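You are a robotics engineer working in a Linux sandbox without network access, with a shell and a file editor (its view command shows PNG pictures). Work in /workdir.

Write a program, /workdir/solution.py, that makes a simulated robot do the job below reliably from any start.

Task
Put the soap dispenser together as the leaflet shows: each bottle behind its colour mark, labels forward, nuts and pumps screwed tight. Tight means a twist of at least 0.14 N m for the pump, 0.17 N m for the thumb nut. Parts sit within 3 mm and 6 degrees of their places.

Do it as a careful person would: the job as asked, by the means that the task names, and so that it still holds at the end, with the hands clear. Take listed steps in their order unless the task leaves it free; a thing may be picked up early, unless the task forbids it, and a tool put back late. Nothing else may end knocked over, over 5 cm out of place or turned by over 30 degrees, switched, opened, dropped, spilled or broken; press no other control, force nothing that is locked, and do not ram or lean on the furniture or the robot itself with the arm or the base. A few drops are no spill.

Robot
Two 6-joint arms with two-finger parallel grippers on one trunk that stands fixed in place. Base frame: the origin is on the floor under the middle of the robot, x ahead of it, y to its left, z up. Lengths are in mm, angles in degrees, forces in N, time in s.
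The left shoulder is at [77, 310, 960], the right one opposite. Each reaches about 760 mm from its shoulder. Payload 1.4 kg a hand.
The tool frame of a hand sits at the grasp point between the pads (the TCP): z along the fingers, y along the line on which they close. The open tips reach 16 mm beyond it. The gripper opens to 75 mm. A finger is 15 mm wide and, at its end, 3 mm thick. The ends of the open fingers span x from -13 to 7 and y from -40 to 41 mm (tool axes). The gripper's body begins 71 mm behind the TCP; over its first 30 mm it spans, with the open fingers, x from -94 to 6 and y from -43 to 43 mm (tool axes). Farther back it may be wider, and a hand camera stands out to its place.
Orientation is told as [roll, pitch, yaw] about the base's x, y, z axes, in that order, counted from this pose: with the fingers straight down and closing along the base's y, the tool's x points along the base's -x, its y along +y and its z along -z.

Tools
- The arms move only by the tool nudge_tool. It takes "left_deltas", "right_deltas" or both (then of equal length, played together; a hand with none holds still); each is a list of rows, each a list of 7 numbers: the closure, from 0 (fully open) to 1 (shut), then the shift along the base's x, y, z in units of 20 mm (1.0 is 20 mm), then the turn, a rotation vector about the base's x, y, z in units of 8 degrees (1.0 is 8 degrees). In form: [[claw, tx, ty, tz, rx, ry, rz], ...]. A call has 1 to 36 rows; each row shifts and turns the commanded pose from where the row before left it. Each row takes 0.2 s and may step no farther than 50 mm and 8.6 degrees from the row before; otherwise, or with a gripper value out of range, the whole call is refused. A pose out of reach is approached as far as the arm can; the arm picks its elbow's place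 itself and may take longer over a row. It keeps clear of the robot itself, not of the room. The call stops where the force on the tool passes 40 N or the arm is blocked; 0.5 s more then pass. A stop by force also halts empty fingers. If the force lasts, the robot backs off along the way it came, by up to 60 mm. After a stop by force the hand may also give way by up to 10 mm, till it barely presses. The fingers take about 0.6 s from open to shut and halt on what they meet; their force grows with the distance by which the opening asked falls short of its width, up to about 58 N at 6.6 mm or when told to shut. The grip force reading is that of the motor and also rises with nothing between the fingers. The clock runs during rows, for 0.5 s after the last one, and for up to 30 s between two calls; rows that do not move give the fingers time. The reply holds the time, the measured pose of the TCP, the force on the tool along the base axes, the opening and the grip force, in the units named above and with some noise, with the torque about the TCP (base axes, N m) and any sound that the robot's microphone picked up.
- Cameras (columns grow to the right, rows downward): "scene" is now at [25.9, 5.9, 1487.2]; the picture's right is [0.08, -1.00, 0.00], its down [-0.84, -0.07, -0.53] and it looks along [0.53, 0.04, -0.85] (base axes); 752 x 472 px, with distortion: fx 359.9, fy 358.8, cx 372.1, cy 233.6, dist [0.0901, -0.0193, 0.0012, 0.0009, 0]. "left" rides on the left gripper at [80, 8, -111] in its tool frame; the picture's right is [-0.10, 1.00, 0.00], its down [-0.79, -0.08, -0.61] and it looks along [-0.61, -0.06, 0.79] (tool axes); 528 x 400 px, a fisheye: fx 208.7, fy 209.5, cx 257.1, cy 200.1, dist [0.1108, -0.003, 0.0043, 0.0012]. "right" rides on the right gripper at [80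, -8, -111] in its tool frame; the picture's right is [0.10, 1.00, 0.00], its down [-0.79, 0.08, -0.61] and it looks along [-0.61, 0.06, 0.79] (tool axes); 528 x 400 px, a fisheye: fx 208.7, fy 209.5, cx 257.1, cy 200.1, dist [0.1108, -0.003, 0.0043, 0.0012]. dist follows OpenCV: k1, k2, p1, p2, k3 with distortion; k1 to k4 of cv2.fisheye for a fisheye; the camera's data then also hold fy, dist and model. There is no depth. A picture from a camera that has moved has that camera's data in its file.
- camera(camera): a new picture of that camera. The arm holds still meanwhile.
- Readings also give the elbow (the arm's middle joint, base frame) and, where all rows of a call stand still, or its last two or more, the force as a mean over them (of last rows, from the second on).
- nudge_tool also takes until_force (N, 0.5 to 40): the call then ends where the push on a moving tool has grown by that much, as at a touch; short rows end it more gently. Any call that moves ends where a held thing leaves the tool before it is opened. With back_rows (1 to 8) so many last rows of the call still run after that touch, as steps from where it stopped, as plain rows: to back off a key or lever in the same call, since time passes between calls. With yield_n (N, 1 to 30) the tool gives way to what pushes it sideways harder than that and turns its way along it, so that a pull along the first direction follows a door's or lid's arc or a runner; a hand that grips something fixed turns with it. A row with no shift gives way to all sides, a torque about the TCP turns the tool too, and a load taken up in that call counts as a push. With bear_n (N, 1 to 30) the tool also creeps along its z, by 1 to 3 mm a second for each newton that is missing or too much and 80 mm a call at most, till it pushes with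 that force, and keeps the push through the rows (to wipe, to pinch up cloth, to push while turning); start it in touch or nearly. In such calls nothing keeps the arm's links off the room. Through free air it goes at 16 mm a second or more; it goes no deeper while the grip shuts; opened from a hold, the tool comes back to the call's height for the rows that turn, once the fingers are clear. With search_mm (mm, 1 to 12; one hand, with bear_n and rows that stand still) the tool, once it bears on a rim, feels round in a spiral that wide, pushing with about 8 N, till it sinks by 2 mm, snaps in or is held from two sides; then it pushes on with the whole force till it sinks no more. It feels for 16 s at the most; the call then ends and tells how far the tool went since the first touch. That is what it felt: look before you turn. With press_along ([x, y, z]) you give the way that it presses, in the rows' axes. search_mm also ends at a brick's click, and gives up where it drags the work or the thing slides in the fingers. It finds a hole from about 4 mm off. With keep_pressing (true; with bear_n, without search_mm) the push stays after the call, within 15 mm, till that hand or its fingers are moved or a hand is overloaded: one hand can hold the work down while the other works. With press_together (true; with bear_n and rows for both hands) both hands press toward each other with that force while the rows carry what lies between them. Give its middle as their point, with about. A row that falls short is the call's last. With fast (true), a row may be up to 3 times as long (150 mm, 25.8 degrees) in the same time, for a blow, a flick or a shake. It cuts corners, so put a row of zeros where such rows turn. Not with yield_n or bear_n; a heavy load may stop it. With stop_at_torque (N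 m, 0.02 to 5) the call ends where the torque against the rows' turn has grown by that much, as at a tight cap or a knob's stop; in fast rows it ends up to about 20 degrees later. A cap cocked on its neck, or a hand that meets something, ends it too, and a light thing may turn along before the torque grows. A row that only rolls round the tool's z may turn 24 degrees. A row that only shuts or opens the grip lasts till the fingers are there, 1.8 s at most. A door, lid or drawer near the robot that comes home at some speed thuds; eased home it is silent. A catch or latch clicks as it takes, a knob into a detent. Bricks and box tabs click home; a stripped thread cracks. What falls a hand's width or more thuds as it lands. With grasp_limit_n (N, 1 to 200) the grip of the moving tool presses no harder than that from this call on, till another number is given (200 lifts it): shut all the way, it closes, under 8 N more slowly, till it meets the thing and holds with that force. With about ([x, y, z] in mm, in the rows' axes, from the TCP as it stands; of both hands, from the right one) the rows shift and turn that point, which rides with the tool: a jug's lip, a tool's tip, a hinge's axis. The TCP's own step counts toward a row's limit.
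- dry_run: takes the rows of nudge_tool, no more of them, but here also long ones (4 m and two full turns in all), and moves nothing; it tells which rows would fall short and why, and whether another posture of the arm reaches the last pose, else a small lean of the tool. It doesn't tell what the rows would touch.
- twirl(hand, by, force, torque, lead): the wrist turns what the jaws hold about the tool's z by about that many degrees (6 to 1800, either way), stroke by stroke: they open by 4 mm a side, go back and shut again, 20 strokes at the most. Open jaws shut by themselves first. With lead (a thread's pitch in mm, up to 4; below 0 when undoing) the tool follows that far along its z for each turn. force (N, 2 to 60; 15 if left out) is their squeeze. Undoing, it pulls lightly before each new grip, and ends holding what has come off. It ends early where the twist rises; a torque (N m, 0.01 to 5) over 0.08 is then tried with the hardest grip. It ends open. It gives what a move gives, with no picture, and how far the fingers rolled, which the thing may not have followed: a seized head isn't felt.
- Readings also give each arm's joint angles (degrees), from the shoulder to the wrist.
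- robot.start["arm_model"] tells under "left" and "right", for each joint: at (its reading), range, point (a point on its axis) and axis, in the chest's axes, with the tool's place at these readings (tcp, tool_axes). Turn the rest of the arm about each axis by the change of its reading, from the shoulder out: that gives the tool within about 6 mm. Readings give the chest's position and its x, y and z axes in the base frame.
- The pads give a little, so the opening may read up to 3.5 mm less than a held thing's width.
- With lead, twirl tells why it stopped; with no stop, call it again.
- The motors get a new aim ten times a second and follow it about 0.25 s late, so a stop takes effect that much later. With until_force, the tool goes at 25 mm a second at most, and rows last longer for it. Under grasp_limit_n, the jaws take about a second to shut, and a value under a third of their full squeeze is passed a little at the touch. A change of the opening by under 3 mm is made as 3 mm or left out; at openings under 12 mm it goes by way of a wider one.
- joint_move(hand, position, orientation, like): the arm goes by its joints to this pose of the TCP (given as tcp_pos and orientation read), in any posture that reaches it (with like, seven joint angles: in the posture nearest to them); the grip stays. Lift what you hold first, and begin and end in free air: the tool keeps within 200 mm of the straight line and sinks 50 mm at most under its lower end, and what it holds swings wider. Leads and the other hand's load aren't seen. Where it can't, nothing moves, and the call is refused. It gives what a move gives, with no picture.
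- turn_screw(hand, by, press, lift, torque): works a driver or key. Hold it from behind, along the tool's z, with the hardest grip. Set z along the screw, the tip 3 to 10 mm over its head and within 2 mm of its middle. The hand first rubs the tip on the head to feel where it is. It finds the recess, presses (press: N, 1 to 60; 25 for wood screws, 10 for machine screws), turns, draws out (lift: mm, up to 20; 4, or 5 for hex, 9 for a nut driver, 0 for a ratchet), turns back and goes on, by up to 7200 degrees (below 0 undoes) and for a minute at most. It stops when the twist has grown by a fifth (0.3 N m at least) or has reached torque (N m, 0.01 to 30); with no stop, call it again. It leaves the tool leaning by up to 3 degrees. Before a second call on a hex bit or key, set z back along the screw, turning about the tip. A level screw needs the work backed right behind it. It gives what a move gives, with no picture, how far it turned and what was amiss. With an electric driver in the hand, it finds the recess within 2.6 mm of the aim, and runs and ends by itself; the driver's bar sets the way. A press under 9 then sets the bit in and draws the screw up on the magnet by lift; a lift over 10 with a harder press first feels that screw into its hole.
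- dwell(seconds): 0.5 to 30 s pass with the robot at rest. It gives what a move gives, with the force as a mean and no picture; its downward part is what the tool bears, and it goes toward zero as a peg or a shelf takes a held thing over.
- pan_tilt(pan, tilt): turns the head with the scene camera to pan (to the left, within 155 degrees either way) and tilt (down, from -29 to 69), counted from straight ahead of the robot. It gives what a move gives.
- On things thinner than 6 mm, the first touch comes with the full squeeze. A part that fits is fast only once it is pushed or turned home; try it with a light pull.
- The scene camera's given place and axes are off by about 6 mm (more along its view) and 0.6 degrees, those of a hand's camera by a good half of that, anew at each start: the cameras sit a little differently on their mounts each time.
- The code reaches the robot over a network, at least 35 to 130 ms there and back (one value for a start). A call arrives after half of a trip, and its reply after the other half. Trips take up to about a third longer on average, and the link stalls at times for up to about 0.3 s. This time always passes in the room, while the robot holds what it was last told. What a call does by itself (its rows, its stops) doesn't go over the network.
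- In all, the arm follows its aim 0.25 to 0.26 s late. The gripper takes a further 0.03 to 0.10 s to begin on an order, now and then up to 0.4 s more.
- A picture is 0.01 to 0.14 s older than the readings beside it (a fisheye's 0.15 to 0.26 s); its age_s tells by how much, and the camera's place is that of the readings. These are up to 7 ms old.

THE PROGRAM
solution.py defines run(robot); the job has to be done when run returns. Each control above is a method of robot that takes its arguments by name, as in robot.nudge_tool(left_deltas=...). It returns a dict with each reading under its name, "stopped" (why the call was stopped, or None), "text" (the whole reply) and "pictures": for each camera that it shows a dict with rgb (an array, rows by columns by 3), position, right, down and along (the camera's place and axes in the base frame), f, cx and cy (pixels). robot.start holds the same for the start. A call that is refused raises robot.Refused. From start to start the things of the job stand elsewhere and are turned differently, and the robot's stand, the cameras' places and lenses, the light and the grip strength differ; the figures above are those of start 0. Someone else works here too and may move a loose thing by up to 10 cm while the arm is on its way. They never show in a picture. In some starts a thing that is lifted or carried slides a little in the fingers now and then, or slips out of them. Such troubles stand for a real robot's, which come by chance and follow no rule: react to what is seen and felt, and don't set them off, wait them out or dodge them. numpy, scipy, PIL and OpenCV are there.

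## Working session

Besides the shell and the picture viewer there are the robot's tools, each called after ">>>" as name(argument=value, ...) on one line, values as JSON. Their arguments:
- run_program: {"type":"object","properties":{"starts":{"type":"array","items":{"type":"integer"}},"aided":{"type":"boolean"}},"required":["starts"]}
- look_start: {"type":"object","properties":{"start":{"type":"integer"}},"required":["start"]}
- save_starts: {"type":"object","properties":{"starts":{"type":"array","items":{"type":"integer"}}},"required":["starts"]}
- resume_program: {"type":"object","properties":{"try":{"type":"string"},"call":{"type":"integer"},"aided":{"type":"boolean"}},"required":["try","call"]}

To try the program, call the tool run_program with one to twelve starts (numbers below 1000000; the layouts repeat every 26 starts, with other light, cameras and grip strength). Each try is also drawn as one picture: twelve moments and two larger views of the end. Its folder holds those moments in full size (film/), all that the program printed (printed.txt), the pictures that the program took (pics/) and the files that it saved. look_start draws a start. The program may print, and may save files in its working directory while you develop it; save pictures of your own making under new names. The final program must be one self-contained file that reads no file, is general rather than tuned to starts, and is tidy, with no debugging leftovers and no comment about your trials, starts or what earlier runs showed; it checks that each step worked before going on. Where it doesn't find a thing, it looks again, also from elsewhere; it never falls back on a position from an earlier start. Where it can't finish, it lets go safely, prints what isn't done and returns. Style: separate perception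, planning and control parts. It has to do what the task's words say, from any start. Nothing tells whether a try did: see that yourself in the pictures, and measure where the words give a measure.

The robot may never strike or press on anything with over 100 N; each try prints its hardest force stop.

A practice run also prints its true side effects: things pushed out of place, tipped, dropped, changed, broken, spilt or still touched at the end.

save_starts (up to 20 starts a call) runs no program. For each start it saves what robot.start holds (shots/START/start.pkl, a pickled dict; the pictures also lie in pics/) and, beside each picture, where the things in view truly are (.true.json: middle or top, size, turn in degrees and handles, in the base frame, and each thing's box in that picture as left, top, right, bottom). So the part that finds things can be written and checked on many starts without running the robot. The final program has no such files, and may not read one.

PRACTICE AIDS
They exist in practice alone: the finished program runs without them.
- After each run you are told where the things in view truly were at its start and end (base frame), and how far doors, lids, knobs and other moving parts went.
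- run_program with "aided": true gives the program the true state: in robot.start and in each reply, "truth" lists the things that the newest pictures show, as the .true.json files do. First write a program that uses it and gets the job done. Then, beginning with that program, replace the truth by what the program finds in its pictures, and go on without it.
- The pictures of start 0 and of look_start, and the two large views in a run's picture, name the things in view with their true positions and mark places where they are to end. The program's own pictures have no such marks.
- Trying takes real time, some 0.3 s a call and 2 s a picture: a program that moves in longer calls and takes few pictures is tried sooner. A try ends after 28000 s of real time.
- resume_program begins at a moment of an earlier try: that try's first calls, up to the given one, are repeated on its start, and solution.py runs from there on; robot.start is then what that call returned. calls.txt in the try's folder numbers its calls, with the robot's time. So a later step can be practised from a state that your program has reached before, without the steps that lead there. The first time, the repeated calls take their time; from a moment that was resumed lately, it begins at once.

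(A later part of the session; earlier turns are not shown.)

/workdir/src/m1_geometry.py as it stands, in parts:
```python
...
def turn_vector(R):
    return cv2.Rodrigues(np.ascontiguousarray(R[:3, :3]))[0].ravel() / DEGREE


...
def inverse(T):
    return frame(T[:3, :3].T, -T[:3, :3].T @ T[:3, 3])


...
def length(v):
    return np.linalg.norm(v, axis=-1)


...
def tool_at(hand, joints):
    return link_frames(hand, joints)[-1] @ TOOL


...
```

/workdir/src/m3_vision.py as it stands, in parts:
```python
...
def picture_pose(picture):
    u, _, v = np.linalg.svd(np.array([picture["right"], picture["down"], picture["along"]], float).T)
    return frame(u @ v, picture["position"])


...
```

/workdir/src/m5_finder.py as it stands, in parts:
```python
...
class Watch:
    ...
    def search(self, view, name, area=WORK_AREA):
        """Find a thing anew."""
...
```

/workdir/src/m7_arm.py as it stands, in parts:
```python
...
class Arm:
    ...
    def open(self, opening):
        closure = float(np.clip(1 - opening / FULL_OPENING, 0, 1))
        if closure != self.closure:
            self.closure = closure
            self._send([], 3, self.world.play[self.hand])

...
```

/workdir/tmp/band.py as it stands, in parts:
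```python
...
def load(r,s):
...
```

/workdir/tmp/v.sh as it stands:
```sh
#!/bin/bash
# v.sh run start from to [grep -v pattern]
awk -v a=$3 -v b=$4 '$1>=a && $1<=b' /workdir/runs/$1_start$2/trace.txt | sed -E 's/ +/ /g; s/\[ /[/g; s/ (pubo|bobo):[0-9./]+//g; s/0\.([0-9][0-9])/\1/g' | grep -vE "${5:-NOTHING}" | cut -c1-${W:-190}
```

```bash
cd /workdir && python3 - <<'EOF'
import pickle,numpy as np
D=pickle.load(open('/workdir/tmp/g1.pkl','rb'))+pickle.load(open('/workdir/tmp/g2.pkl','rb'))
for d in D:
    if d[5]==1 and d[8]<.33 and 'board' not in d[3] and d[10]<11: print(*d[:5],np.round(d[6:],2))
print()
for d in D:
    if d[5]==0 and d[8]>.27 and d[10]>6 and d[3].split()[-1] in('nut','pump','bottle'): print(*d[:5],np.round(d[6:],2))
EOF
```

```text
26 0018 left pan None [0.54 0.48 0.11 0.75 3.83 0.   1.73]
26 0031 left pan None [0.67 0.96 0.2  1.   2.92 0.   1.7 ]
26 0037 left pan None [0.4  0.52 0.32 0.25 3.11 0.   1.3 ]
26 0137 right white bottle holder [0.44 0.42 0.24 0.25 3.13 1.   1.05]
26 0189 right third pump None [0.27 0.49 0.21 0.25 4.75 0.   1.69]
28 0087 left first nut None [0.43 0.62 0.33 1.   3.76 0.   3.28]
28 0650 right third pump right [0.38 0.58 0.33 1.   4.25 0.   0.75]
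28 0710 left third pump holder [0.47 0.89 0.3  1.   3.64 0.   0.79]
31 0096 left second nut None [0.46 0.68 0.16 1.   8.37 0.   3.59]
31 0140 left green bottle holder [0.28 0.34 0.23 0.   5.76 0.   1.29]
31 0657 left third pump holder [0.41 0.9  0.32 1.   6.16 0.   0.75]
32 0129 left orange bottle holder [0.29 0.41 0.27 0.   6.41 0.   1.22]
32 0129 left white bottle holder [0.42 0.5  0.25 0.5  5.91 0.   1.11]
32 0183 left pan None [0.41 0.46 0.22 0.7  6.71 0.   2.16]
32 0197 left pan None [0.41 0.45 0.2  0.7  6.7  0.   2.15]
32 0395 right second pump None [0.26 0.4  0.12 0.69 5.7  0.   1.42]
32 0395 right third pump None [0.29 0.96 0.2  1.   5.91 0.   1.29]
32 0395 right green bottle holder [0.36 0.53 0.31 0.12 6.01 0.   1.33]
32 0395 right first nut holder [0.3  1.   0.17 1.   5.64 0.   1.16]
32 0395 right plate holder [0.23 0.58 0.18 0.94 5.71 0.   0.95]
32 0583 left first pump holder [0.27 0.31 0.15 0.75 8.17 1.   0.92]
32 0648 left pan None [0.73 0.65 0.3  0.8  7.63 0.   1.95]
32 0656 left third pump holder [0.55 0.91 0.33 1.   7.21 0.   0.76]
27 0160 right plate holder [0.24 0.41 0.18 0.62 2.16 0.   0.41]
27 0160 right pan None [0.21 0.66 0.11 0.5  7.73 0.   1.59]
27 0160 right orange bottle holder [0.44 0.52 0.21 0.12 7.23 0.   0.8 ]
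27 0172 right plate holder [0.28 0.42 0.2  0.62 5.96 0.   0.42]
27 0172 right pan None [0.32 0.64 0.26 0.6  7.75 0.   1.61]
27 0172 right white bottle holder [0.36 0.5  0.23 1.   6.71 0.   0.71]
27 0186 right first nut right [ 0.41  0.61  0.22  1.    3.74 20.    0.75]
27 0198 right first nut right [ 0.43  0.64  0.21  0.75  6.13 21.    0.75]

26 0107 left first pump None [ 0.44  0.96  0.42  1.   61.76  0.    2.22]
26 0177 right third pump None [0.73 0.62 0.7  1.   8.   0.   1.58]
28 0081 left green bottle holder [ 0.42  0.93  0.39  0.25 42.44  0.    2.13]
28 0147 right first pump None [ 0.39  1.    0.32  0.88 23.16  0.    2.33]
28 0157 right second nut None [ 0.35  1.    0.29  0.5  23.38  0.    1.77]
28 0407 right third pump None [0.68 0.96 0.6  1.   8.87 0.   1.81]
28 0470 left first nut holder [ 0.39  0.83  0.32  0.25 54.88  0.    0.94]
28 0518 right second nut holder [ 0.34  1.    0.33  0.   68.42  0.    1.18]
28 0583 left third pump None [0.72 0.72 0.72 1.   6.05 0.   1.63]
31 0096 left white bottle holder [ 0.47  0.74  0.43  0.88 14.46  0.    2.2 ]
31 0182 left green bottle holder [ 0.32  0.64  0.3   0.   72.61  0.    1.58]
31 0268 left second nut None [ 0.34  1.    0.29  0.25 20.73  0.    0.87]
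31 0382 left second nut holder [ 0.35  1.    0.29  0.   36.3   0.    0.72]
31 0400 right third pump None [ 0.33  0.94  0.3   0.   55.27  0.    0.99]
31 0766 right second pump holder [ 0.45  0.36  0.39  1.   62.75  0.    0.71]
29 0264 left third pump None [ 0.67  0.43  0.66  0.94 11.6   0.    1.15]
29 0282 scene first pump None [0.67 0.96 0.63 0.88 8.26 0.   2.85]
29 0290 left first pump None [ 0.71  0.64  0.69  1.   13.8   0.    0.81]
29 0296 left first pump None [ 0.48  0.33  0.44  0.5  49.32  0.    0.84]
29 0316 left second pump None [ 0.46  0.5   0.43  0.75 58.84  0.    0.94]
29 0336 left first pump None [0.72 0.77 0.63 1.   7.14 0.   0.76]
30 0122 right third pump None [ 0.63  0.34  0.57  0.75 27.91  0.    1.46]
30 0157 right third pump None [ 0.7   0.89  0.66  1.   68.82  0.    1.87]
30 0322 right second pump None [ 0.46  0.78  0.41  0.   32.55  0.    1.45]
30 0326 right first pump None [ 0.42  0.88  0.4   0.   34.24  0.    1.33]
30 0360 right second pump None [ 0.43  1.    0.41  0.   44.29  0.    1.48]
32 0273 right second pump None [ 0.7   0.67  0.67  1.   66.5   0.    2.01]
32 0473 left first pump holder [ 0.38  0.36  0.32  0.25 44.99  0.    0.73]
32 0497 right white bottle holder [ 0.36  0.64  0.3   0.88 16.5   0.    1.47]
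32 0623 right first nut holder [ 0.32  1.    0.29  0.   54.72  0.    1.03]
32 0648 left second nut holder [ 0.32  1.    0.3   0.25 16.87  0.    0.86]
27 0087 left orange bottle None [ 0.32  1.    0.3   0.5  35.93  0.    1.21]
27 0099 left third pump None [ 0.36  0.91  0.34  1.   30.42  0.    2.13]
27 0136 right green bottle holder [ 0.34  0.56  0.3   0.38 23.52  0.    1.7 ]
27 0142 right green bottle holder [ 0.61  0.59  0.61  0.5  47.3   0.    1.7 ]
27 0142 right white bottle holder [ 0.35  0.83  0.34  0.75 67.36  0.    1.94]
33 0037 left white bottle None [0.77 1.   0.76 1.   8.04 0.   1.4 ]
33 0059 left orange bottle None [0.82 0.55 0.81 0.88 6.56 0.   1.27]
```

```bash
cd /workdir && W=200 tmp/v.sh 024 32 386 400; cat tmp/o.py; python3 tmp/o.py 2 0.7 024_32:393 024_32:395
```

```text
 386 959 see r holder:72/23/71 fipu:76/96/73 sepu:74/95/70 thpu:78/94/77 orbo:76/13/50 finu:69/1.00/67
 386 959 first pump on None T(-165 295 73 y101 t0) err(-1.2 -1.0 0.3 y2 l0) 
 386 959 line_up right right 1.8 first pump
 387 962 settle miss [-0.1 -0.4 1.4] [0.1 -0.1 -0.2]
 388 962 see r holder:71/23/70 fipu:75/96/70 sepu:71/95/67 thpu:78/94/77 orbo:77/13/77 finu:71/1.00/69
 388 962 first pump on None T(-165 295 73 y101 t0) err(-1.1 -1.1 0.3 y2 l0) 
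 389 965 slide miss [0.6 -1.4 1.3] [0. 0.2 -0. ] F [0.2 0.1 1.8]
 389 965 shut_on right first pump 35
 390 966 opening 29.0
 391 970 slide miss [-2.3 0.5 -6.6] [-0.3 1. 0. ] F [-0.8 0.9 -2.7]
 392 970 see r holder:73/23/69 fipu:70/77/69 sepu:76/95/73 thpu:78/94/77 orbo:72/13/49 finu:67/1.00/63 plate:70/14/67
 392 970 first pump on right T(-163 297 139 y100 t1) err(0.5 -0.8 0.1 y2 l1) grip [7.8 -0.2 20.9 112. -108.7 -30.6] 
 392 970 bring right first pump
 392 970 travel right
 394 976 see r holder:73/19/52 pan:70/1.00/65 fipu:68/78/64 sepu:75/45/69 thpu:74/96/69 orbo:81/54/80 grbo:79/53/77 whbo:78/55/77 finu:71/1.00/67 senu:80/23/70 plate:76/58/73
 394 976 first pump on right T(-51 26 183 y129 t1) err(0.9 0.1 -1.2 y0 l0) grip [7.3 -0.1 21.6 113.8 -109. -29.1] 
 394 976 feed right first pump
 394 976 line_up right first pump 2.5 first pump holder
 395 976 see r holder:66/18/49 pan:59/1.00/44 fipu:68/78/64 !sepu:26/40/12 !thpu:29/96/20 orbo:56/54/45 !grbo:36/53/31 whbo:52/55/41 !finu:30/1.00/17 senu:03/22/00 !plate:23/58/18
 395 976 first pump on right T(-52 25 183 y129 t1) err(1.7 1.4 -1.0 y0 l0) grip [7.2 -0.1 21.6 114.1 -108.7 -29.2] 
 396 980 slide miss [1.1 -1.4 -1.5] [-0.2 -0.1 0. ] F [4. 5.8 1.3]
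 397 980 see r holder:71/21/57 pan:76/1.00/73 fipu:70/73/69 sepu:79/18/71 thpu:76/96/72 orbo:77/54/76 grbo:77/56/73 whbo:75/58/74 finu:75/1.00/74 senu:78/21/57 plate:71/59/67
 397 980 first pump on right T(-52 26 162 y130 t1) err(0.6 -0.5 -0.0 y0 l0) grip [7.3 -0.1 21.6 114. -108.5 -29.3] 
 398 984 slide miss [-0.2 -0.7 -3.5] [-0.3 0.3 -0.1] F [5.2 5. 0.7]
 398 984 feed right first pump
 398 984 line_up right first pump 1.0 first pump holder
 399 986 settle miss [0.6 -0.9 -1.3] [0.1 0.2 0.1]
 400 989 settle miss [0.3 -0.3 -0.5] [-0. 0.1 -0.2]
import sys,cv2,numpy as np,pickle
# o.py cols scale run_start:call[:x,y,halfsize] ...   tiles overlay pictures ("r" suffix on call: raw)
cols,sc=int(sys.argv[1]),float(sys.argv[2]);ims=[];crop=None
for a in sys.argv[3:]:
    p=a.split(':');r,s=p[0].split('_');c=p[1];d=f'/workdir/runs/{r}_start{s}/'
    if len(p)>2: crop=[int(v) for v in p[2].split(',')] if p[2] else None
    if c[-1]=='r': im=cv2.resize(pickle.load(open(d+'w_%04d.pkl'%int(c[:-1]),'rb'))[2]['rgb'][...,::-1].copy(),None,fx=2,fy=2,interpolation=cv2.INTER_CUBIC)
    else: im=cv2.imread(d+'o_%04d.jpg'%int(c))
    if crop: x,y,h=[2*v for v in crop];im=im[max(0,y-h):y+h,max(0,x-h):x+h]
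    im=cv2.resize(im,None,fx=sc/2,fy=sc/2,interpolation=cv2.INTER_AREA if sc<2 else cv2.INTER_CUBIC);cv2.putText(im,f'{s}:{c}',(3,14),0,.5,(0,255,255),1);ims.append(im)
rows=[]
for i in range(0,len(ims),cols):
    h=max(m.shape[0] for m in ims[i:i+cols]);rows.append(np.hstack([cv2.copyMakeBorder(m,0,h-m.shape[0],0,2,0) for m in ims[i:i+cols]]))
w=max(r.shape[1] for r in rows);cv2.imwrite('/workdir/tmp/a.png',np.vstack([cv2.copyMakeBorder(r,0,2,0,w-r.shape[1],0) for r in rows]))[ WARN:0@0.008] global loadsave.cpp:275 findDecoder imread_('/workdir/runs/024_start32/o_0393.jpg'): can't open/read file: check file path/integrity
Traceback (most recent call last):
  File "/workdir/tmp/o.py", line 10, in <module>
    im=cv2.resize(im,None,fx=sc/2,fy=sc/2,interpolation=cv2.INTER_AREA if sc<2 else cv2.INTER_CUBIC);cv2.putText(im,f'{s}:{c}',(3,14),0,.5,(0,255,255),1);ims.append(im)
cv2.error: OpenCV(4.12.0) /io/opencv/modules/imgproc/src/resize.cpp:4208: error: (-215:Assertion failed) !ssize.empty() in function 'resize'
```

View /workdir/tmp/a.png

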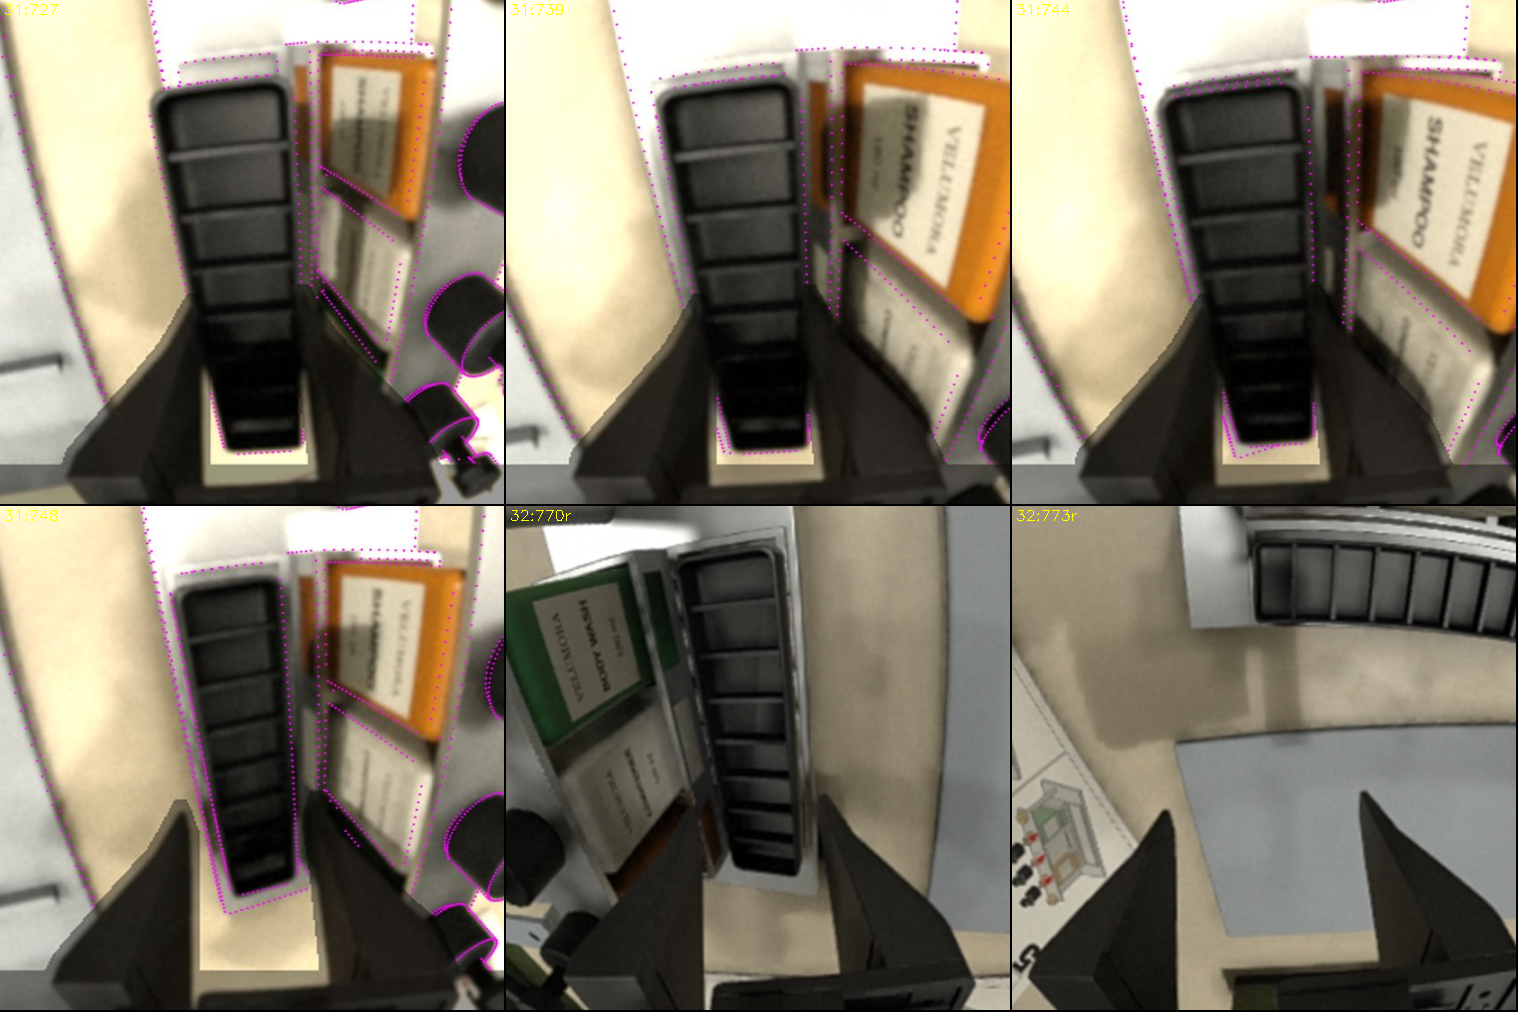

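```bash
cd /workdir && python3 - <<'EOF'
import pickle,numpy as np
for n,k,kw,o in pickle.load(open('/workdir/runs/024_start32/log.pkl','rb')):
    if 392<=n<=397: print(n,k,o['time_s'],o['right_tcp_pos'],o['right_orientation'],o['right_joint angles'])
for n in (394,395):
    p=pickle.load(open(f'/workdir/runs/024_start32/w_0{n}.pkl','rb'))[2];print({k:v for k,v in p.items() if k in('position','along','age_s')})
EOF
python3 tmp/o.py 2 1.2 024_32:394 024_32:395
```

```text
Traceback (most recent call last):
  File "<stdin>", line 3, in <module>
KeyError: 'time_s'
```

View /workdir/tmp/a.png

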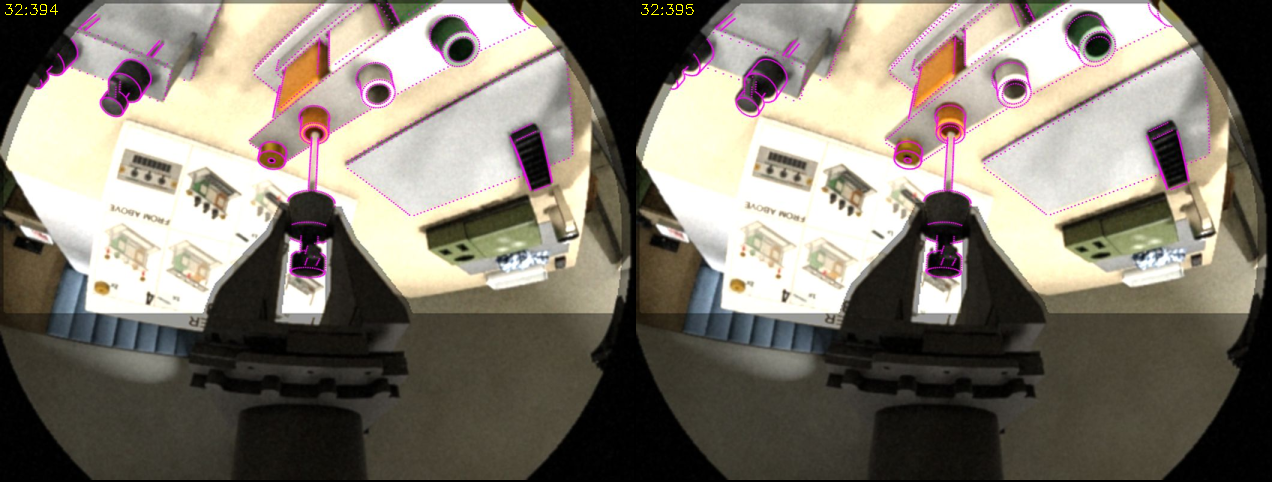

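```bash
cd /workdir && export OMP_NUM_THREADS=1 && cat > tmp/still.py <<'EOF'
exec(open('/workdir/tmp/lib.py').read())
r=sys.argv[1]
for s in sys.argv[2:]:
    log=pickle.load(open(f'/workdir/runs/{r}_start{s}/log.pkl','rb'));L={n:(k,kw,o) for n,k,kw,o in log};E=[]
    for f in sorted(glob.glob(f'/workdir/runs/{r}_start{s}/w_*.pkl')):
        Wd,cam,pic,tr=pickle.load(open(f,'rb'));n=int(f[-8:-4])
        if cam=='scene': continue
        T=tool_at(cam,Wd['joints'][cam])@Wd['nodes'][cam+' camera'][1];P=picture_pose(pic);e=length(T[:3,3]-P[:3,3]);a=length(turn_vector(T@inverse(P)));E.append((e,a))
        if e>.7 or a>.25: print(s,n,cam,'%.1f %.2f'%(e,a),pic.get('age_s'),L[n-1][0],len(list(L[n-1][1].values())[0]),L[n-1][2].get('time_s'),L[n][2].keys() if 0 else '')
    print(s,np.percentile(E,[50,90,99],axis=0).T)
print(L[n][2].keys())
EOF
python3 tmp/still.py 024 28 31 32
```

```text
28 13 left 0.9 0.08 0.175 nudge_tool 19 69.8 
28 16 left 0.7 0.08 0.194 nudge_tool 27 78.3 
28 32 left 0.7 0.19 0.206 nudge_tool 26 111.6 
28 38 left 0.9 0.16 0.177 nudge_tool 9 121.9 
28 53 left 0.8 0.18 0.195 nudge_tool 8 151.9 
28 59 left 0.8 0.13 0.197 nudge_tool 9 165.7 
28 63 left 1.0 0.13 0.201 nudge_tool 9 173.1 
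28 72 left 0.8 0.08 0.178 nudge_tool 7 207.6 
28 87 left 0.8 0.14 0.187 nudge_tool 9 235.6 
28 157 right 0.8 0.04 0.237 nudge_tool 9 395.0 
28 174 left 0.5 0.27 0.175 nudge_tool 5 438.6 
28 176 left 0.7 0.18 0.2 nudge_tool 9 441.8 
28 183 left 1.3 0.23 0.207 nudge_tool 3 457.6 
28 190 left 1.0 0.25 0.175 nudge_tool 3 479.6 
28 197 left 1.3 0.25 0.207 nudge_tool 3 501.2 
28 204 left 1.2 0.25 0.206 nudge_tool 3 522.8 
28 211 left 1.0 0.25 0.178 nudge_tool 3 544.5 
28 218 left 0.9 0.26 0.193 nudge_tool 3 566.4 
28 225 left 1.2 0.27 0.181 nudge_tool 3 588.3 
28 239 left 1.2 0.30 0.199 nudge_tool 3 618.2 
28 254 left 1.1 0.19 0.194 nudge_tool 3 647.9 
28 257 left 1.1 0.21 0.193 nudge_tool 23 656.3 
28 260 left 1.1 0.14 0.196 nudge_tool 9 661.6 
28 264 left 1.1 0.22 0.192 nudge_tool 10 668.3 
28 266 left 1.0 0.12 0.2 nudge_tool 19 673.4 
28 271 left 0.9 0.16 0.185 nudge_tool 6 681.7 
28 276 left 1.1 0.20 0.194 nudge_tool 6 690.2 
28 279 left 1.0 0.20 0.194 nudge_tool 4 700.7 
28 281 left 1.0 0.17 0.196 nudge_tool 9 703.7 
28 288 left 1.3 0.23 0.178 nudge_tool 3 718.9 
28 295 left 1.2 0.27 0.181 nudge_tool 3 740.0 
28 302 left 1.2 0.21 0.188 nudge_tool 3 761.3 
28 309 left 1.5 0.17 0.198 nudge_tool 3 782.4 
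28 316 left 1.5 0.26 0.2 nudge_tool 3 804.1 
28 323 left 1.4 0.19 0.182 nudge_tool 3 825.6 
28 330 left 1.4 0.19 0.181 nudge_tool 3 847.3 
28 345 left 1.1 0.26 0.186 nudge_tool 3 878.1 
28 362 left 1.2 0.27 0.207 nudge_tool 3 911.0 
28 390 right 0.9 0.18 0.238 nudge_tool 9 976.1 
28 419 left 1.4 0.20 0.205 nudge_tool 3 1044.1 
28 429 left 0.9 0.28 0.181 nudge_tool 3 1069.5 
28 444 left 1.2 0.18 0.18 nudge_tool 3 1098.8 
28 466 left 1.3 0.23 0.203 nudge_tool 3 1136.0 
28 493 right 0.8 0.13 0.256 nudge_tool 8 1200.3 
28 505 right 0.8 0.09 0.256 nudge_tool 21 1228.1 
28 512 right 0.9 0.07 0.235 nudge_tool 9 1245.6 
28 516 right 1.0 0.10 0.257 nudge_tool 9 1254.2 
28 518 right 0.8 0.15 0.241 nudge_tool 8 1257.8 
28 534 left 1.3 0.27 0.183 nudge_tool 3 1300.0 
28 544 left 1.4 0.22 0.186 nudge_tool 3 1325.1 
28 560 left 1.2 0.24 0.189 nudge_tool 3 1357.1 
28 583 left 1.4 0.22 0.192 nudge_tool 3 1396.5 
28 630 right 0.9 0.08 0.243 nudge_tool 35 1517.6 
28 638 right 0.7 0.12 0.232 nudge_tool 20 1535.1 
28 710 left 1.3 0.22 0.203 nudge_tool 3 1703.0 
28 [[0.58 1.21 1.45]
 [0.12 0.23 0.28]]
31 11 left 0.8 0.10 0.19 nudge_tool 19 64.0 
31 13 left 1.1 0.20 0.192 nudge_tool 20 70.4 
31 16 left 1.0 0.14 0.216 nudge_tool 35 80.9 
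31 18 left 1.1 0.17 0.215 nudge_tool 9 83.8 
31 29 left 1.2 0.14 0.195 nudge_tool 7 102.9 
31 35 left 0.9 0.18 0.211 nudge_tool 14 119.6 
31 37 left 1.3 0.13 0.206 nudge_tool 9 122.5 
31 41 left 1.3 0.15 0.208 nudge_tool 9 129.9 
31 44 left 1.5 0.25 0.204 nudge_tool 15 142.5 
31 49 left 1.7 0.20 0.212 nudge_tool 9 153.9 
31 51 left 1.6 0.21 0.211 nudge_tool 7 157.1 
31 53 left 1.7 0.27 0.2 nudge_tool 7 160.4 
31 57 left 1.9 0.27 0.198 nudge_tool 7 167.0 
31 61 left 1.0 0.15 0.191 nudge_tool 3 179.5 
31 64 left 1.1 0.13 0.192 nudge_tool 14 186.2 
31 66 left 1.1 0.22 0.198 nudge_tool 9 189.1 
31 70 left 1.6 0.22 0.213 nudge_tool 9 196.4 
31 73 left 1.9 0.27 0.212 nudge_tool 11 209.5 
31 77 left 1.6 0.21 0.222 nudge_tool 9 218.7 
31 79 left 1.8 0.27 0.218 nudge_tool 7 222.3 
31 81 left 1.7 0.29 0.191 nudge_tool 7 225.7 
31 85 left 1.8 0.26 0.205 nudge_tool 7 232.0 
31 88 left 0.9 0.05 0.208 nudge_tool 21 239.7 
31 92 left 0.9 0.13 0.207 nudge_tool 9 247.8 
31 99 left 0.9 0.19 0.201 nudge_tool 5 266.9 
31 103 left 1.1 0.21 0.221 nudge_tool 9 276.1 
31 105 left 0.8 0.09 0.206 nudge_tool 7 279.6 
31 107 left 1.2 0.19 0.202 nudge_tool 7 282.9 
31 111 left 1.0 0.19 0.203 nudge_tool 7 289.3 
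31 140 left 1.0 0.18 0.215 nudge_tool 6 365.5 
31 154 right 1.0 0.17 0.226 nudge_tool 9 400.7 
31 158 right 0.8 0.17 0.207 nudge_tool 10 407.8 
31 160 right 1.0 0.14 0.212 nudge_tool 25 414.6 
31 167 right 0.9 0.19 0.213 nudge_tool 9 429.1 
31 169 right 0.9 0.20 0.225 nudge_tool 6 431.9 
31 174 right 0.8 0.22 0.198 nudge_tool 6 440.3 
31 180 left 1.1 0.17 0.206 nudge_tool 6 463.6 
31 182 left 1.5 0.24 0.222 nudge_tool 9 466.9 
31 189 left 1.7 0.29 0.194 nudge_tool 3 483.0 
31 196 left 1.7 0.31 0.21 nudge_tool 3 505.1 
31 203 left 2.1 0.30 0.202 nudge_tool 3 526.8 
31 210 left 1.9 0.25 0.204 nudge_tool 3 548.4 
31 217 left 1.6 0.27 0.203 nudge_tool 3 570.2 
31 224 left 1.9 0.26 0.222 nudge_tool 3 592.1 
31 231 left 2.0 0.27 0.216 nudge_tool 3 614.7 
31 249 left 1.9 0.33 0.201 nudge_tool 3 649.3 
31 265 left 1.6 0.21 0.203 nudge_tool 3 680.5 
31 268 left 1.4 0.21 0.206 nudge_tool 22 688.4 
31 271 left 1.3 0.16 0.203 nudge_tool 9 693.8 
31 275 left 1.2 0.14 0.198 nudge_tool 9 701.5 
31 279 left 1.4 0.18 0.206 nudge_tool 10 708.2 
31 281 left 1.0 0.12 0.207 nudge_tool 21 713.6 
31 284 left 1.0 0.11 0.214 nudge_tool 9 719.2 
31 286 left 1.0 0.11 0.223 nudge_tool 6 721.7 
31 291 left 1.7 0.24 0.199 nudge_tool 6 730.6 
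31 294 left 1.3 0.17 0.221 nudge_tool 6 741.4 
31 296 left 1.6 0.24 0.213 nudge_tool 9 744.4 
31 303 left 1.9 0.27 0.204 nudge_tool 3 760.4 
31 310 left 2.0 0.28 0.207 nudge_tool 3 782.5 
31 317 left 1.6 0.24 0.196 nudge_tool 3 804.4 
31 324 left 1.8 0.28 0.205 nudge_tool 3 826.5 
31 331 left 2.0 0.24 0.215 nudge_tool 3 848.5 
31 338 left 1.9 0.22 0.221 nudge_tool 3 871.4 
31 345 left 1.7 0.24 0.191 nudge_tool 3 893.5 
31 363 left 2.0 0.28 0.209 nudge_tool 3 927.8 
31 382 left 2.0 0.24 0.205 nudge_tool 3 964.5 
31 389 left 1.0 0.13 0.214 nudge_tool 3 981.3 
31 403 right 0.8 0.07 0.219 camera 5 None 
31 405 right 1.0 0.11 0.205 nudge_tool 8 1021.7 
31 412 right 0.8 0.10 0.215 nudge_tool 9 1035.8 
31 414 right 0.9 0.09 0.228 nudge_tool 8 1039.1 
31 434 left 1.7 0.23 0.2 nudge_tool 3 1090.2 
31 438 left 1.1 0.10 0.211 nudge_tool 9 1101.5 
31 444 left 1.7 0.24 0.218 nudge_tool 3 1115.1 
31 450 left 1.0 0.10 0.201 nudge_tool 36 1138.7 
31 452 left 0.9 0.13 0.211 nudge_tool 9 1142.1 
31 462 left 2.1 0.24 0.201 nudge_tool 3 1160.7 
31 484 left 1.8 0.26 0.197 nudge_tool 3 1197.6 
31 496 right 1.2 0.08 0.21 nudge_tool 17 1230.8 
31 498 right 1.0 0.09 0.198 nudge_tool 25 1237.4 
31 511 right 0.8 0.08 0.199 nudge_tool 8 1262.6 
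31 520 left 0.8 0.06 0.201 nudge_tool 36 1290.3 
31 530 left 1.8 0.31 0.207 nudge_tool 3 1312.1 
31 544 left 1.7 0.27 0.207 nudge_tool 3 1354.1 
31 553 left 0.7 0.15 0.206 nudge_tool 9 1384.3 
31 563 left 1.7 0.29 0.196 nudge_tool 3 1402.8 
31 585 left 1.5 0.25 0.192 nudge_tool 3 1439.6 
31 612 right 0.8 0.11 0.229 nudge_tool 22 1506.4 
31 620 right 0.8 0.09 0.202 nudge_tool 9 1523.7 
31 622 right 0.8 0.08 0.204 nudge_tool 8 1527.1 
31 657 left 2.0 0.26 0.22 nudge_tool 3 1616.0 
31 664 left 0.8 0.11 0.191 nudge_tool 2 1640.8 
31 673 left 2.0 0.26 0.212 nudge_tool 3 1660.7 
31 677 left 0.8 0.07 0.22 nudge_tool 9 1671.8 
31 689 left 1.5 0.25 0.195 nudge_tool 3 1692.6 
31 712 left 1.5 0.25 0.206 nudge_tool 3 1730.7 
31 717 left 1.2 0.19 0.195 nudge_tool 15 1746.8 
31 720 left 1.2 0.22 0.212 nudge_tool 9 1752.0 
31 724 left 1.1 0.20 0.204 nudge_tool 10 1759.2 
31 741 left 0.8 0.05 0.192 nudge_tool 20 1798.1 
31 748 left 0.8 0.07 0.206 nudge_tool 7 1808.5 
31 751 left 1.3 0.21 0.202 nudge_tool 3 1817.5 
31 773 right 0.8 0.07 0.226 nudge_tool 9 1871.3 
31 777 right 0.7 0.06 0.207 nudge_tool 6 1877.2 
31 816 right 0.8 0.08 0.196 nudge_tool 6 1958.6 
31 [[0.78 1.81 2.03]
 [0.12 0.26 0.31]]
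32 8 right 0.7 0.13 0.222 nudge_tool 19 54.1 
32 13 left 1.0 0.08 0.175 nudge_tool 20 73.8 
32 16 left 0.8 0.04 0.185 nudge_tool 31 83.1 
32 18 left 0.7 0.08 0.205 nudge_tool 9 86.2 
32 44 left 0.8 0.08 0.183 nudge_tool 9 141.0 
32 46 left 0.7 0.06 0.184 nudge_tool 7 144.1 
32 70 left 1.0 0.15 0.191 nudge_tool 9 195.1 
32 72 left 0.8 0.12 0.183 nudge_tool 7 198.3 
32 74 left 0.7 0.11 0.204 nudge_tool 7 201.4 
32 78 left 0.9 0.09 0.188 nudge_tool 7 207.3 
32 140 left 0.8 0.08 0.183 nudge_tool 9 347.8 
32 144 left 0.8 0.07 0.201 nudge_tool 10 354.4 
32 146 left 0.8 0.12 0.176 nudge_tool 20 359.8 
32 164 left 0.8 0.08 0.202 nudge_tool 6 397.0 
32 167 left 1.0 0.19 0.191 nudge_tool 6 408.2 
32 169 left 1.0 0.15 0.205 nudge_tool 9 411.4 
32 176 left 0.7 0.13 0.173 nudge_tool 3 426.7 
32 183 left 0.8 0.04 0.178 nudge_tool 3 449.4 
32 190 left 0.9 0.12 0.184 nudge_tool 3 471.5 
32 197 left 0.9 0.06 0.179 nudge_tool 3 493.3 
32 204 left 1.0 0.05 0.192 nudge_tool 3 514.8 
32 211 left 1.0 0.13 0.197 nudge_tool 3 535.9 
32 218 left 0.9 0.12 0.179 nudge_tool 3 557.2 
32 232 left 0.8 0.06 0.181 nudge_tool 3 586.5 
32 249 left 0.8 0.10 0.189 nudge_tool 3 619.1 
32 279 right 0.8 0.14 0.252 nudge_tool 9 688.1 
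32 291 left 0.9 0.10 0.188 nudge_tool 5 720.0 
32 294 left 1.2 0.08 0.193 nudge_tool 9 725.4 
32 301 left 1.3 0.09 0.201 nudge_tool 3 740.7 
32 308 left 1.1 0.14 0.176 nudge_tool 3 762.7 
32 315 left 1.1 0.10 0.196 nudge_tool 3 784.3 
32 322 left 0.8 0.11 0.197 nudge_tool 3 805.9 
32 329 left 1.0 0.10 0.197 nudge_tool 3 827.5 
32 336 left 0.9 0.03 0.19 nudge_tool 3 849.0 
32 346 left 1.2 0.09 0.186 nudge_tool 3 873.9 
32 364 left 0.8 0.07 0.196 nudge_tool 3 907.8 
32 394 right 0.3 0.27 0.241 nudge_tool 19 975.8 
32 395 right 0.1 0.38 0.232 camera 5 None 
32 424 left 1.1 0.07 0.183 nudge_tool 3 1043.5 
32 434 left 0.9 0.14 0.186 nudge_tool 3 1068.6 
32 450 left 0.9 0.11 0.194 nudge_tool 3 1099.7 
32 454 left 0.8 0.11 0.183 nudge_tool 9 1111.0 
32 473 left 1.0 0.09 0.195 nudge_tool 3 1138.6 
32 476 left 1.0 0.13 0.2 nudge_tool 28 1147.7 
32 523 left 0.8 0.04 0.191 nudge_tool 3 1260.5 
32 527 left 0.7 0.06 0.203 nudge_tool 9 1271.9 
32 534 left 1.0 0.05 0.202 nudge_tool 3 1286.7 
32 538 left 0.8 0.13 0.202 nudge_tool 9 1298.1 
32 550 left 1.0 0.12 0.205 nudge_tool 3 1318.2 
32 573 left 1.3 0.07 0.195 nudge_tool 3 1357.0 
32 576 left 0.7 0.10 0.201 nudge_tool 27 1366.1 
32 656 left 1.2 0.12 0.202 nudge_tool 3 1561.6 
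32 674 left 0.7 0.12 0.188 nudge_tool 3 1611.0 
32 690 left 1.2 0.09 0.204 nudge_tool 3 1641.8 
32 714 left 1.4 0.11 0.201 nudge_tool 3 1681.4 
32 717 left 0.7 0.19 0.18 nudge_tool 28 1690.4 
32 728 left 0.9 0.13 0.178 nudge_tool 30 1712.3 
32 734 left 0.7 0.10 0.195 nudge_tool 9 1724.6 
32 739 left 0.9 0.09 0.178 nudge_tool 9 1734.5 
32 743 left 0.7 0.09 0.203 nudge_tool 10 1741.3 
32 773 left 1.1 0.11 0.175 nudge_tool 3 1801.5 
32 [[0.58 1.01 1.27]
 [0.09 0.14 0.23]]
dict_keys(['stopped', 'taken', 'truth'])
```

```bash
cd /workdir && for s in 26 27 28 29 30 31 32; do grep -h "plan .* nut" runs/024_start$s/trace.txt | head -3 | awk -v s=$s '{printf "%s:%s %s t%s; ", s,$1,$6,$8}'; done; echo; grep -h "nut on right" runs/024_start26/trace.txt | head -5 | cut -c1-120;  grep -h "nut on right" runs/024_start28/trace.txt | head -3 | cut -c1-120; grep -h "nut on right" runs/024_start27/trace.txt | head -5 | cut -c1-120; grep -h "nut on right" runs/024_start31/trace.txt | head -5 | cut -c1-120
```

```text
26:141 right t40.0; 26:171 right t40.0; 26:196 right t40.0; 27:131 right t40.0; 27:233 right t30.0; 27:238 right t30.0; 28:127 right t10.0; 28:136 right t10.0; 28:255 left t30.0; 29:136 right t0.0; 29:251 left t40.0; 29:282 left t40.0; 30:139 right t10.0; 30:297 left t40.0; 30:303 right t40.0; 31:146 right t0.0; 31:266 left t20.0; 32:133 left t30.0; 32:260 right t10.0; 
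 150   345       first nut on right T(337 -76 59 y-82 t1) err(-1.0 -0.9 -0.1 y-0 l1) grip [   8.4   -0.    18.    -0.2 -
 152   353       first nut on right T(-107 22 149 y-8 t0) err(0.0 -0.6 -19.4 y0 l12) grip [  22.1   -0.    31.    -0.2 -
 156   364       first nut on right T(337 -82 74 y-82 t12) err(-2.9 -9.0 -21.6 y-0 l9) grip [  32.8   -0.    22.8   -0.2
 158   368       first nut on right T(338 -74 79 y-81 t21) err(2.0 2.9 -15.0 y-0 l1) grip [  20.9   -1.    27.4   -0.3 -
 160   372       first nut on right T(335 -82 71 y-82 t20) err(-0.8 -9.7 -21.8 y0 l5) grip [  33.3   -1.7   19.5   -0.2 
 145   367       first nut on right T(4 -225 54 y-79 t1) err(0.5 -0.4 -0.3 y0 l1) grip [   3.5   -0.2   20.    -0.  -170
 147   373       first nut on right T(-107 24 153 y-58 t1) err(-0.3 -1.5 0.2 y-0 l0) grip [   3.7   -0.2   19.6   -0.  -
 153   386       first nut on right T(-108 24 128 y-58 t0) err(-0.1 -0.7 0.6 y-0 l0) grip [   3.4   -0.1   19.8   -0.  -
 142   325       first nut on right T(327 -0 53 y-178 t1) err(-1.6 2.3 0.0 y0 l0) grip [   8.2   -0.1   17.6   36.3 -136
 144   333       first nut on right T(-107 20 146 y-130 t1) err(-0.2 -2.0 -1.1 y0 l1) grip [   8.1   -0.1   17.7   36.4 
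 148   341       first nut on right T(-107 24 126 y-131 t0) err(-8.4 3.2 8.1 y-0 l12) grip [  -2.8   -0.1   16.    32.9 
 154   354       first nut on right T(-108 23 120 y-141 t0) err(-11.5 5.9 -0.7 y0 l1) grip [   1.7   -0.1   28.8   32.4 
 160   367       first nut on right T(-108 22 120 y-145 t0) err(-4.9 -9.3 0.0 y-0 l2) grip [   2.4   -0.1   28.8   32.1 
 158   408       first nut on right T(21 -300 55 y60 t0) err(-1.0 1.2 -0.3 y-0 l1) grip [ -0.5  -0.3  20.7 155.8 -90.   
 160   415       first nut on right T(-109 19 145 y116 t1) err(-0.4 0.6 0.7 y0 l0) grip [  -0.6   -0.3   20.5 -155.6   8
 163   421       first nut on right T(-106 20 127 y116 t1) err(-0.7 1.5 0.1 y-0 l0) grip [  -0.6   -0.3   20.3 -155.4   
 167   429       first nut on right T(-108 21 129 y116 t1) err(0.1 1.2 0.1 y-0 l0) grip [  -0.6   -0.3   20.1 -155.2   8
 169   432       first nut on right T(-107 22 120 y115 t0) err(-0.6 -0.0 0.6 y-0 l1) grip [  -0.6   -0.4   19.9 -155.   
```

```bash
cd /workdir && python3 tmp/o.py 4 2.6 024_26:150r:255,190,70 024_26:152r 024_27:144r 024_27:148r 024_28:147r 024_28:153r 024_31:160r 024_31:167r
```

```text
(no output)
```

View /workdir/tmp/a.png

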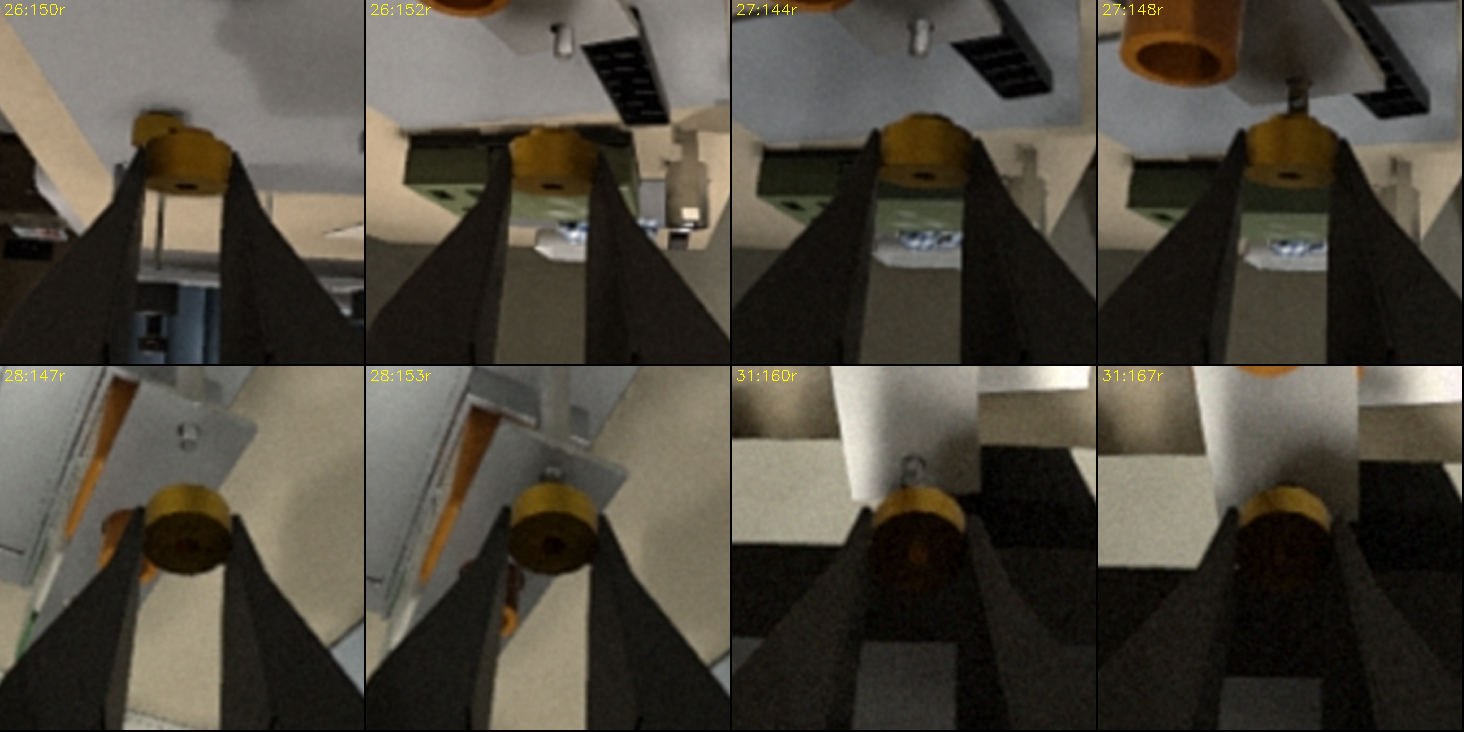

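```bash
cd /workdir && cat > tmp/slides.py <<'EOF'
import re,sys,glob,numpy as np
for f in sorted(sum([glob.glob(f'/workdir/runs/{r}_start*/trace.txt') for r in sys.argv[1:]],[])):
    last=None
    for l in open(f):
        if ' take ' in l: last=None
        if 'STOP' in l or 'SOUND' in l: print(f.split('/')[3],l.strip()[:150])
        m=re.search(r'^ *(\d+) +\d+ +(.*) on (left|right) T\((.*?)\) err\((.*?)\) grip \[(.*?)\]',l)
        if m:
            g=np.array(m[6].split(),float);e=np.array(m[5].split()[:3],float)
            if last is not None and np.linalg.norm(g[:3]-last[:3])>2.2 and not ('nut' in m[2] and np.linalg.norm(e)>5): print(f.split('/')[3],m[1],m[2],(g-last)[:3].round(1),'T',m[4],'err',m[5])
            last=g
EOF
python3 tmp/slides.py 023 024 | cut -c1-150 | head -40
```

```text
023_start28 67 white bottle [0.4 0.1 3.2] T -4 -43 111 y-1 t1 err 1.1 0.5 -0.6 y1 l1
023_start28 72 white bottle [1.2 0.  3.8] T -1 22 99 y0 t0 err 0.5 -0.1 0.1 y0 l0
024_start27 180   420 SOUND ['heard: thud, thud, thud, thud']
024_start27 219   517 SOUND ['heard: thud']
024_start27 235   642 STOP nudge_tool stopped in row 26 (right hand): the force on the tool passed its limit at 42 N (the readings are from after the 
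024_start27 240   679 STOP nudge_tool stopped in row 4 (right hand): the force on the tool passed its limit at 43 N (the readings are from after the s
024_start28 503 second pump [ 2.3 -0.1 -2.7] T -4 23 119 y-71 t5 err -1.3 -1.5 -0.2 y1 l6
024_start28 505 second pump [-6.3  0.2  5.5] T -2 22 119 y-72 t10 err 11.2 4.9 -0.8 y2 l1
024_start28 507 second pump [ 6.5 -0.3 -6.6] T 0 22 119 y-74 t12 err 3.9 1.6 -1.3 y3 l8
024_start28 512 second pump [ 1.2  0.  -2.4] T -10 18 122 y-73 t3 err 1.7 0.7 -0.2 y3 l2
024_start29 100 orange bottle [-10.6  -0.6  -1. ] T -56 26 96 y-4 t4 err -0.1 -1.4 -0.6 y2 l4
024_start29 102 orange bottle [-35.9  -0.2   0.9] T -55 27 95 y-4 t6 err -9.6 -7.4 -9.2 y6 l14
024_start29 104 orange bottle [ 2.9 -0.2 -4. ] T -55 24 81 y-2 t2 err -0.2 -0.7 -5.5 y2 l1
024_start29 106 orange bottle [ 1.2  0.2 -2.4] T -56 23 72 y-1 t2 err -0.4 0.1 -3.3 y1 l1
024_start30 372   898 STOP nudge_tool stopped in row 3 (right hand): the arm was blocked (hand on something outside); the commanded pose is now the me
024_start31 73 white bottle [ 1.8 -0.1  7.3] T 1 -41 105 y1 t1 err -0.5 0.4 -1.0 y-0 l2
024_start32 146 first nut [ 5.3 -0.  13.6] T -109 21 127 y60 t23 err -0.8 2.5 -0.6 y-0 l23
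024_start32 757 pan [-0.5 -0.3  6.8] T -3 -33 39 y1 t15 err -1.3 1.3 -5.3 y1 l18
024_start33 77   231 STOP nudge_tool stopped in row 13 (left hand): the held thing left the tool; the commanded pose is now the measured one
024_start33 77   231 SOUND ['heard: thud']
```

```bash
cd /workdir && W=170 tmp/v.sh 024 32 140 160 'see r|see l'; W=170 tmp/v.sh 024 29 96 110 'see r|see l'; python3 tmp/o.py 4 1.3 024_29:95:255,190,140 024_29:100 024_29:102 024_29:104 024_32:144 024_32:146 024_32:146r 024_32:150 2>&1 | tail -1
```

```text
 140 348 first nut on None T(8 316 16 y24 t0) err(1.0 0.2 0.5 y-0 l0) 
 141 350 slide miss [1.1 -1.6 3. ] [-0.3 -0.2 0.2] F [-1.1 1.6 1.8]
 141 350 shut_on left first nut 40
 142 352 opening 22.6
 143 354 slide miss [-2.2 4.2 -9.8] [0.9 0.4 0.1] F [0.4 0.9 -2.4]
 144 354 first nut on left T(9 311 46 y27 t1) err(1.3 4.4 12.2 y0 l24) grip [1.3 0. 10.3 -95.4 -95.5 47.8] 
 144 354 bring left first nut
 144 354 travel left
 146 360 first nut on left T(-109 21 127 y60 t23) err(-0.8 2.5 -0.6 y-0 l23) grip [6.6 -0. 23.9 -111.1 -111. 28.5] 
 146 360 feed left first nut
 146 360 line_up left first nut 0.7 first nut holder
 147 364 settle miss [0.6 -1.6 1.5] [-0.3 -0.3 -0.3]
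 148 367 settle miss [1. -0.6 1.5] [-0.1 -0.3 -0.2]
 149 369 settle miss [-0.9 -0.2 -2.6] [0.1 0.4 -0.1]
 150 371 settle miss [0.4 0.8 0.5] [0. 0.2 0.1]
 151 374 settle miss [-1.2 0.5 -0.6] [0.1 0.2 -0.1]
 152 374 first nut on left T(-106 20 129 y61 t1) err(-1.4 0.8 -1.4 y0 l0) grip [6.9 -0.1 23.4 -111.1 -111. 28.5] 
 153 377 settle miss [1.6 -1.2 2.1] [-0.2 -0.6 -0.2]
 154 380 settle miss [0.6 0.3 1.2] [-0.1 0. 0.1]
 155 380 first nut on left T(-108 21 130 y61 t1) err(-0.5 0.4 -0.8 y0 l0) grip [7.2 -0.1 22.9 -111. -110.9 28.5] 
 156 382 slide miss [0.9 0.2 9.2] [-0.1 -0.2 0.4] F [0.1 1.3 8. ]
 157 382 first nut on left T(-108 20 125 y62 t1) err(-1.1 1.3 -1.7 y0 l0) grip [7.4 -0.1 22.6 -110.9 -110.7 28.5] 
 159 388 first nut on left T(-108 23 120 y61 t0) err(-1.0 -0.2 -0.3 y0 l1) grip [7.5 -0.1 22.4 -110.7 -110.6 28.8] 
 159 388 start_thread left first nut -1 60.0
 160 392 let_go left first nut holder
 96 257 settle miss [-2.4 -0.5 -1.7] [0.2 0.6 0. ]
 97 260 settle miss [-0.7 -0.1 -0.4] [0.2 0.2 -0.1]
 98 260 orange bottle on left T(-58 22 104 y-1 t0) err(1.1 -0.5 -0.0 y2 l0) grip [-0.9 -0.5 112. -154.7 91.6 0.3] [-8. 0. 0. 8.]
 99 262 slide miss [1.6 4.3 9.6] [1.1 -1. 0. ] F [0.6 -0.7 9. ]
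 100 262 orange bottle on left T(-56 26 96 y-4 t4) err(-0.1 -1.4 -0.6 y2 l4) grip [-11.5 -1.1 111. -152.9 87.8 -7.4] [-8. 0. 0. 8.]
 102 268 orange bottle on left T(-55 27 95 y-4 t6) err(-9.6 -7.4 -9.2 y6 l14) grip [-47.4 -1.3 111.9 -144.3 82.7 -27.8] [-8. 0. 0. 8.]
 104 274 orange bottle on left T(-55 24 81 y-2 t2) err(-0.2 -0.7 -5.5 y2 l1) grip [-44.5 -1.5 107.9 -144.6 81.6 -28.4] [-8. 0. 0. 8.]
 105 277 slide miss [0.1 1.3 -1. ] [-0.7 0.4 0.3] F [1.5 1.2 0. ]
 106 277 orange bottle on left T(-56 23 72 y-1 t2) err(-0.4 0.1 -3.3 y1 l1) grip [-43.3 -1.3 105.5 -145.2 80.6 -28.8] [-8. 0. 0. 8.]
 106 277 let_go left orange bottle holder
 110 282 orange bottle on holder T(-57 22 69 y0 t0) err(0.8 -0.6 0.4 y0 l0) [-8. 0. 0. 8.]
 110 282 == done put the orange bottle in T(-57 22 69 y0 t0) err(0.8 -0.4 0.0 y0 l0) | holder T(337 97 798 y11 t0) err(-7.2 -1.1 0.0 y-1 l0)
 110 282 == put the lock plate on
 110 282 plan plate left tilt 0.0 cost 0.0
 110 282 take plate
 110 282 grip plate
TypeError: 'NoneType' object is not subscriptable
```

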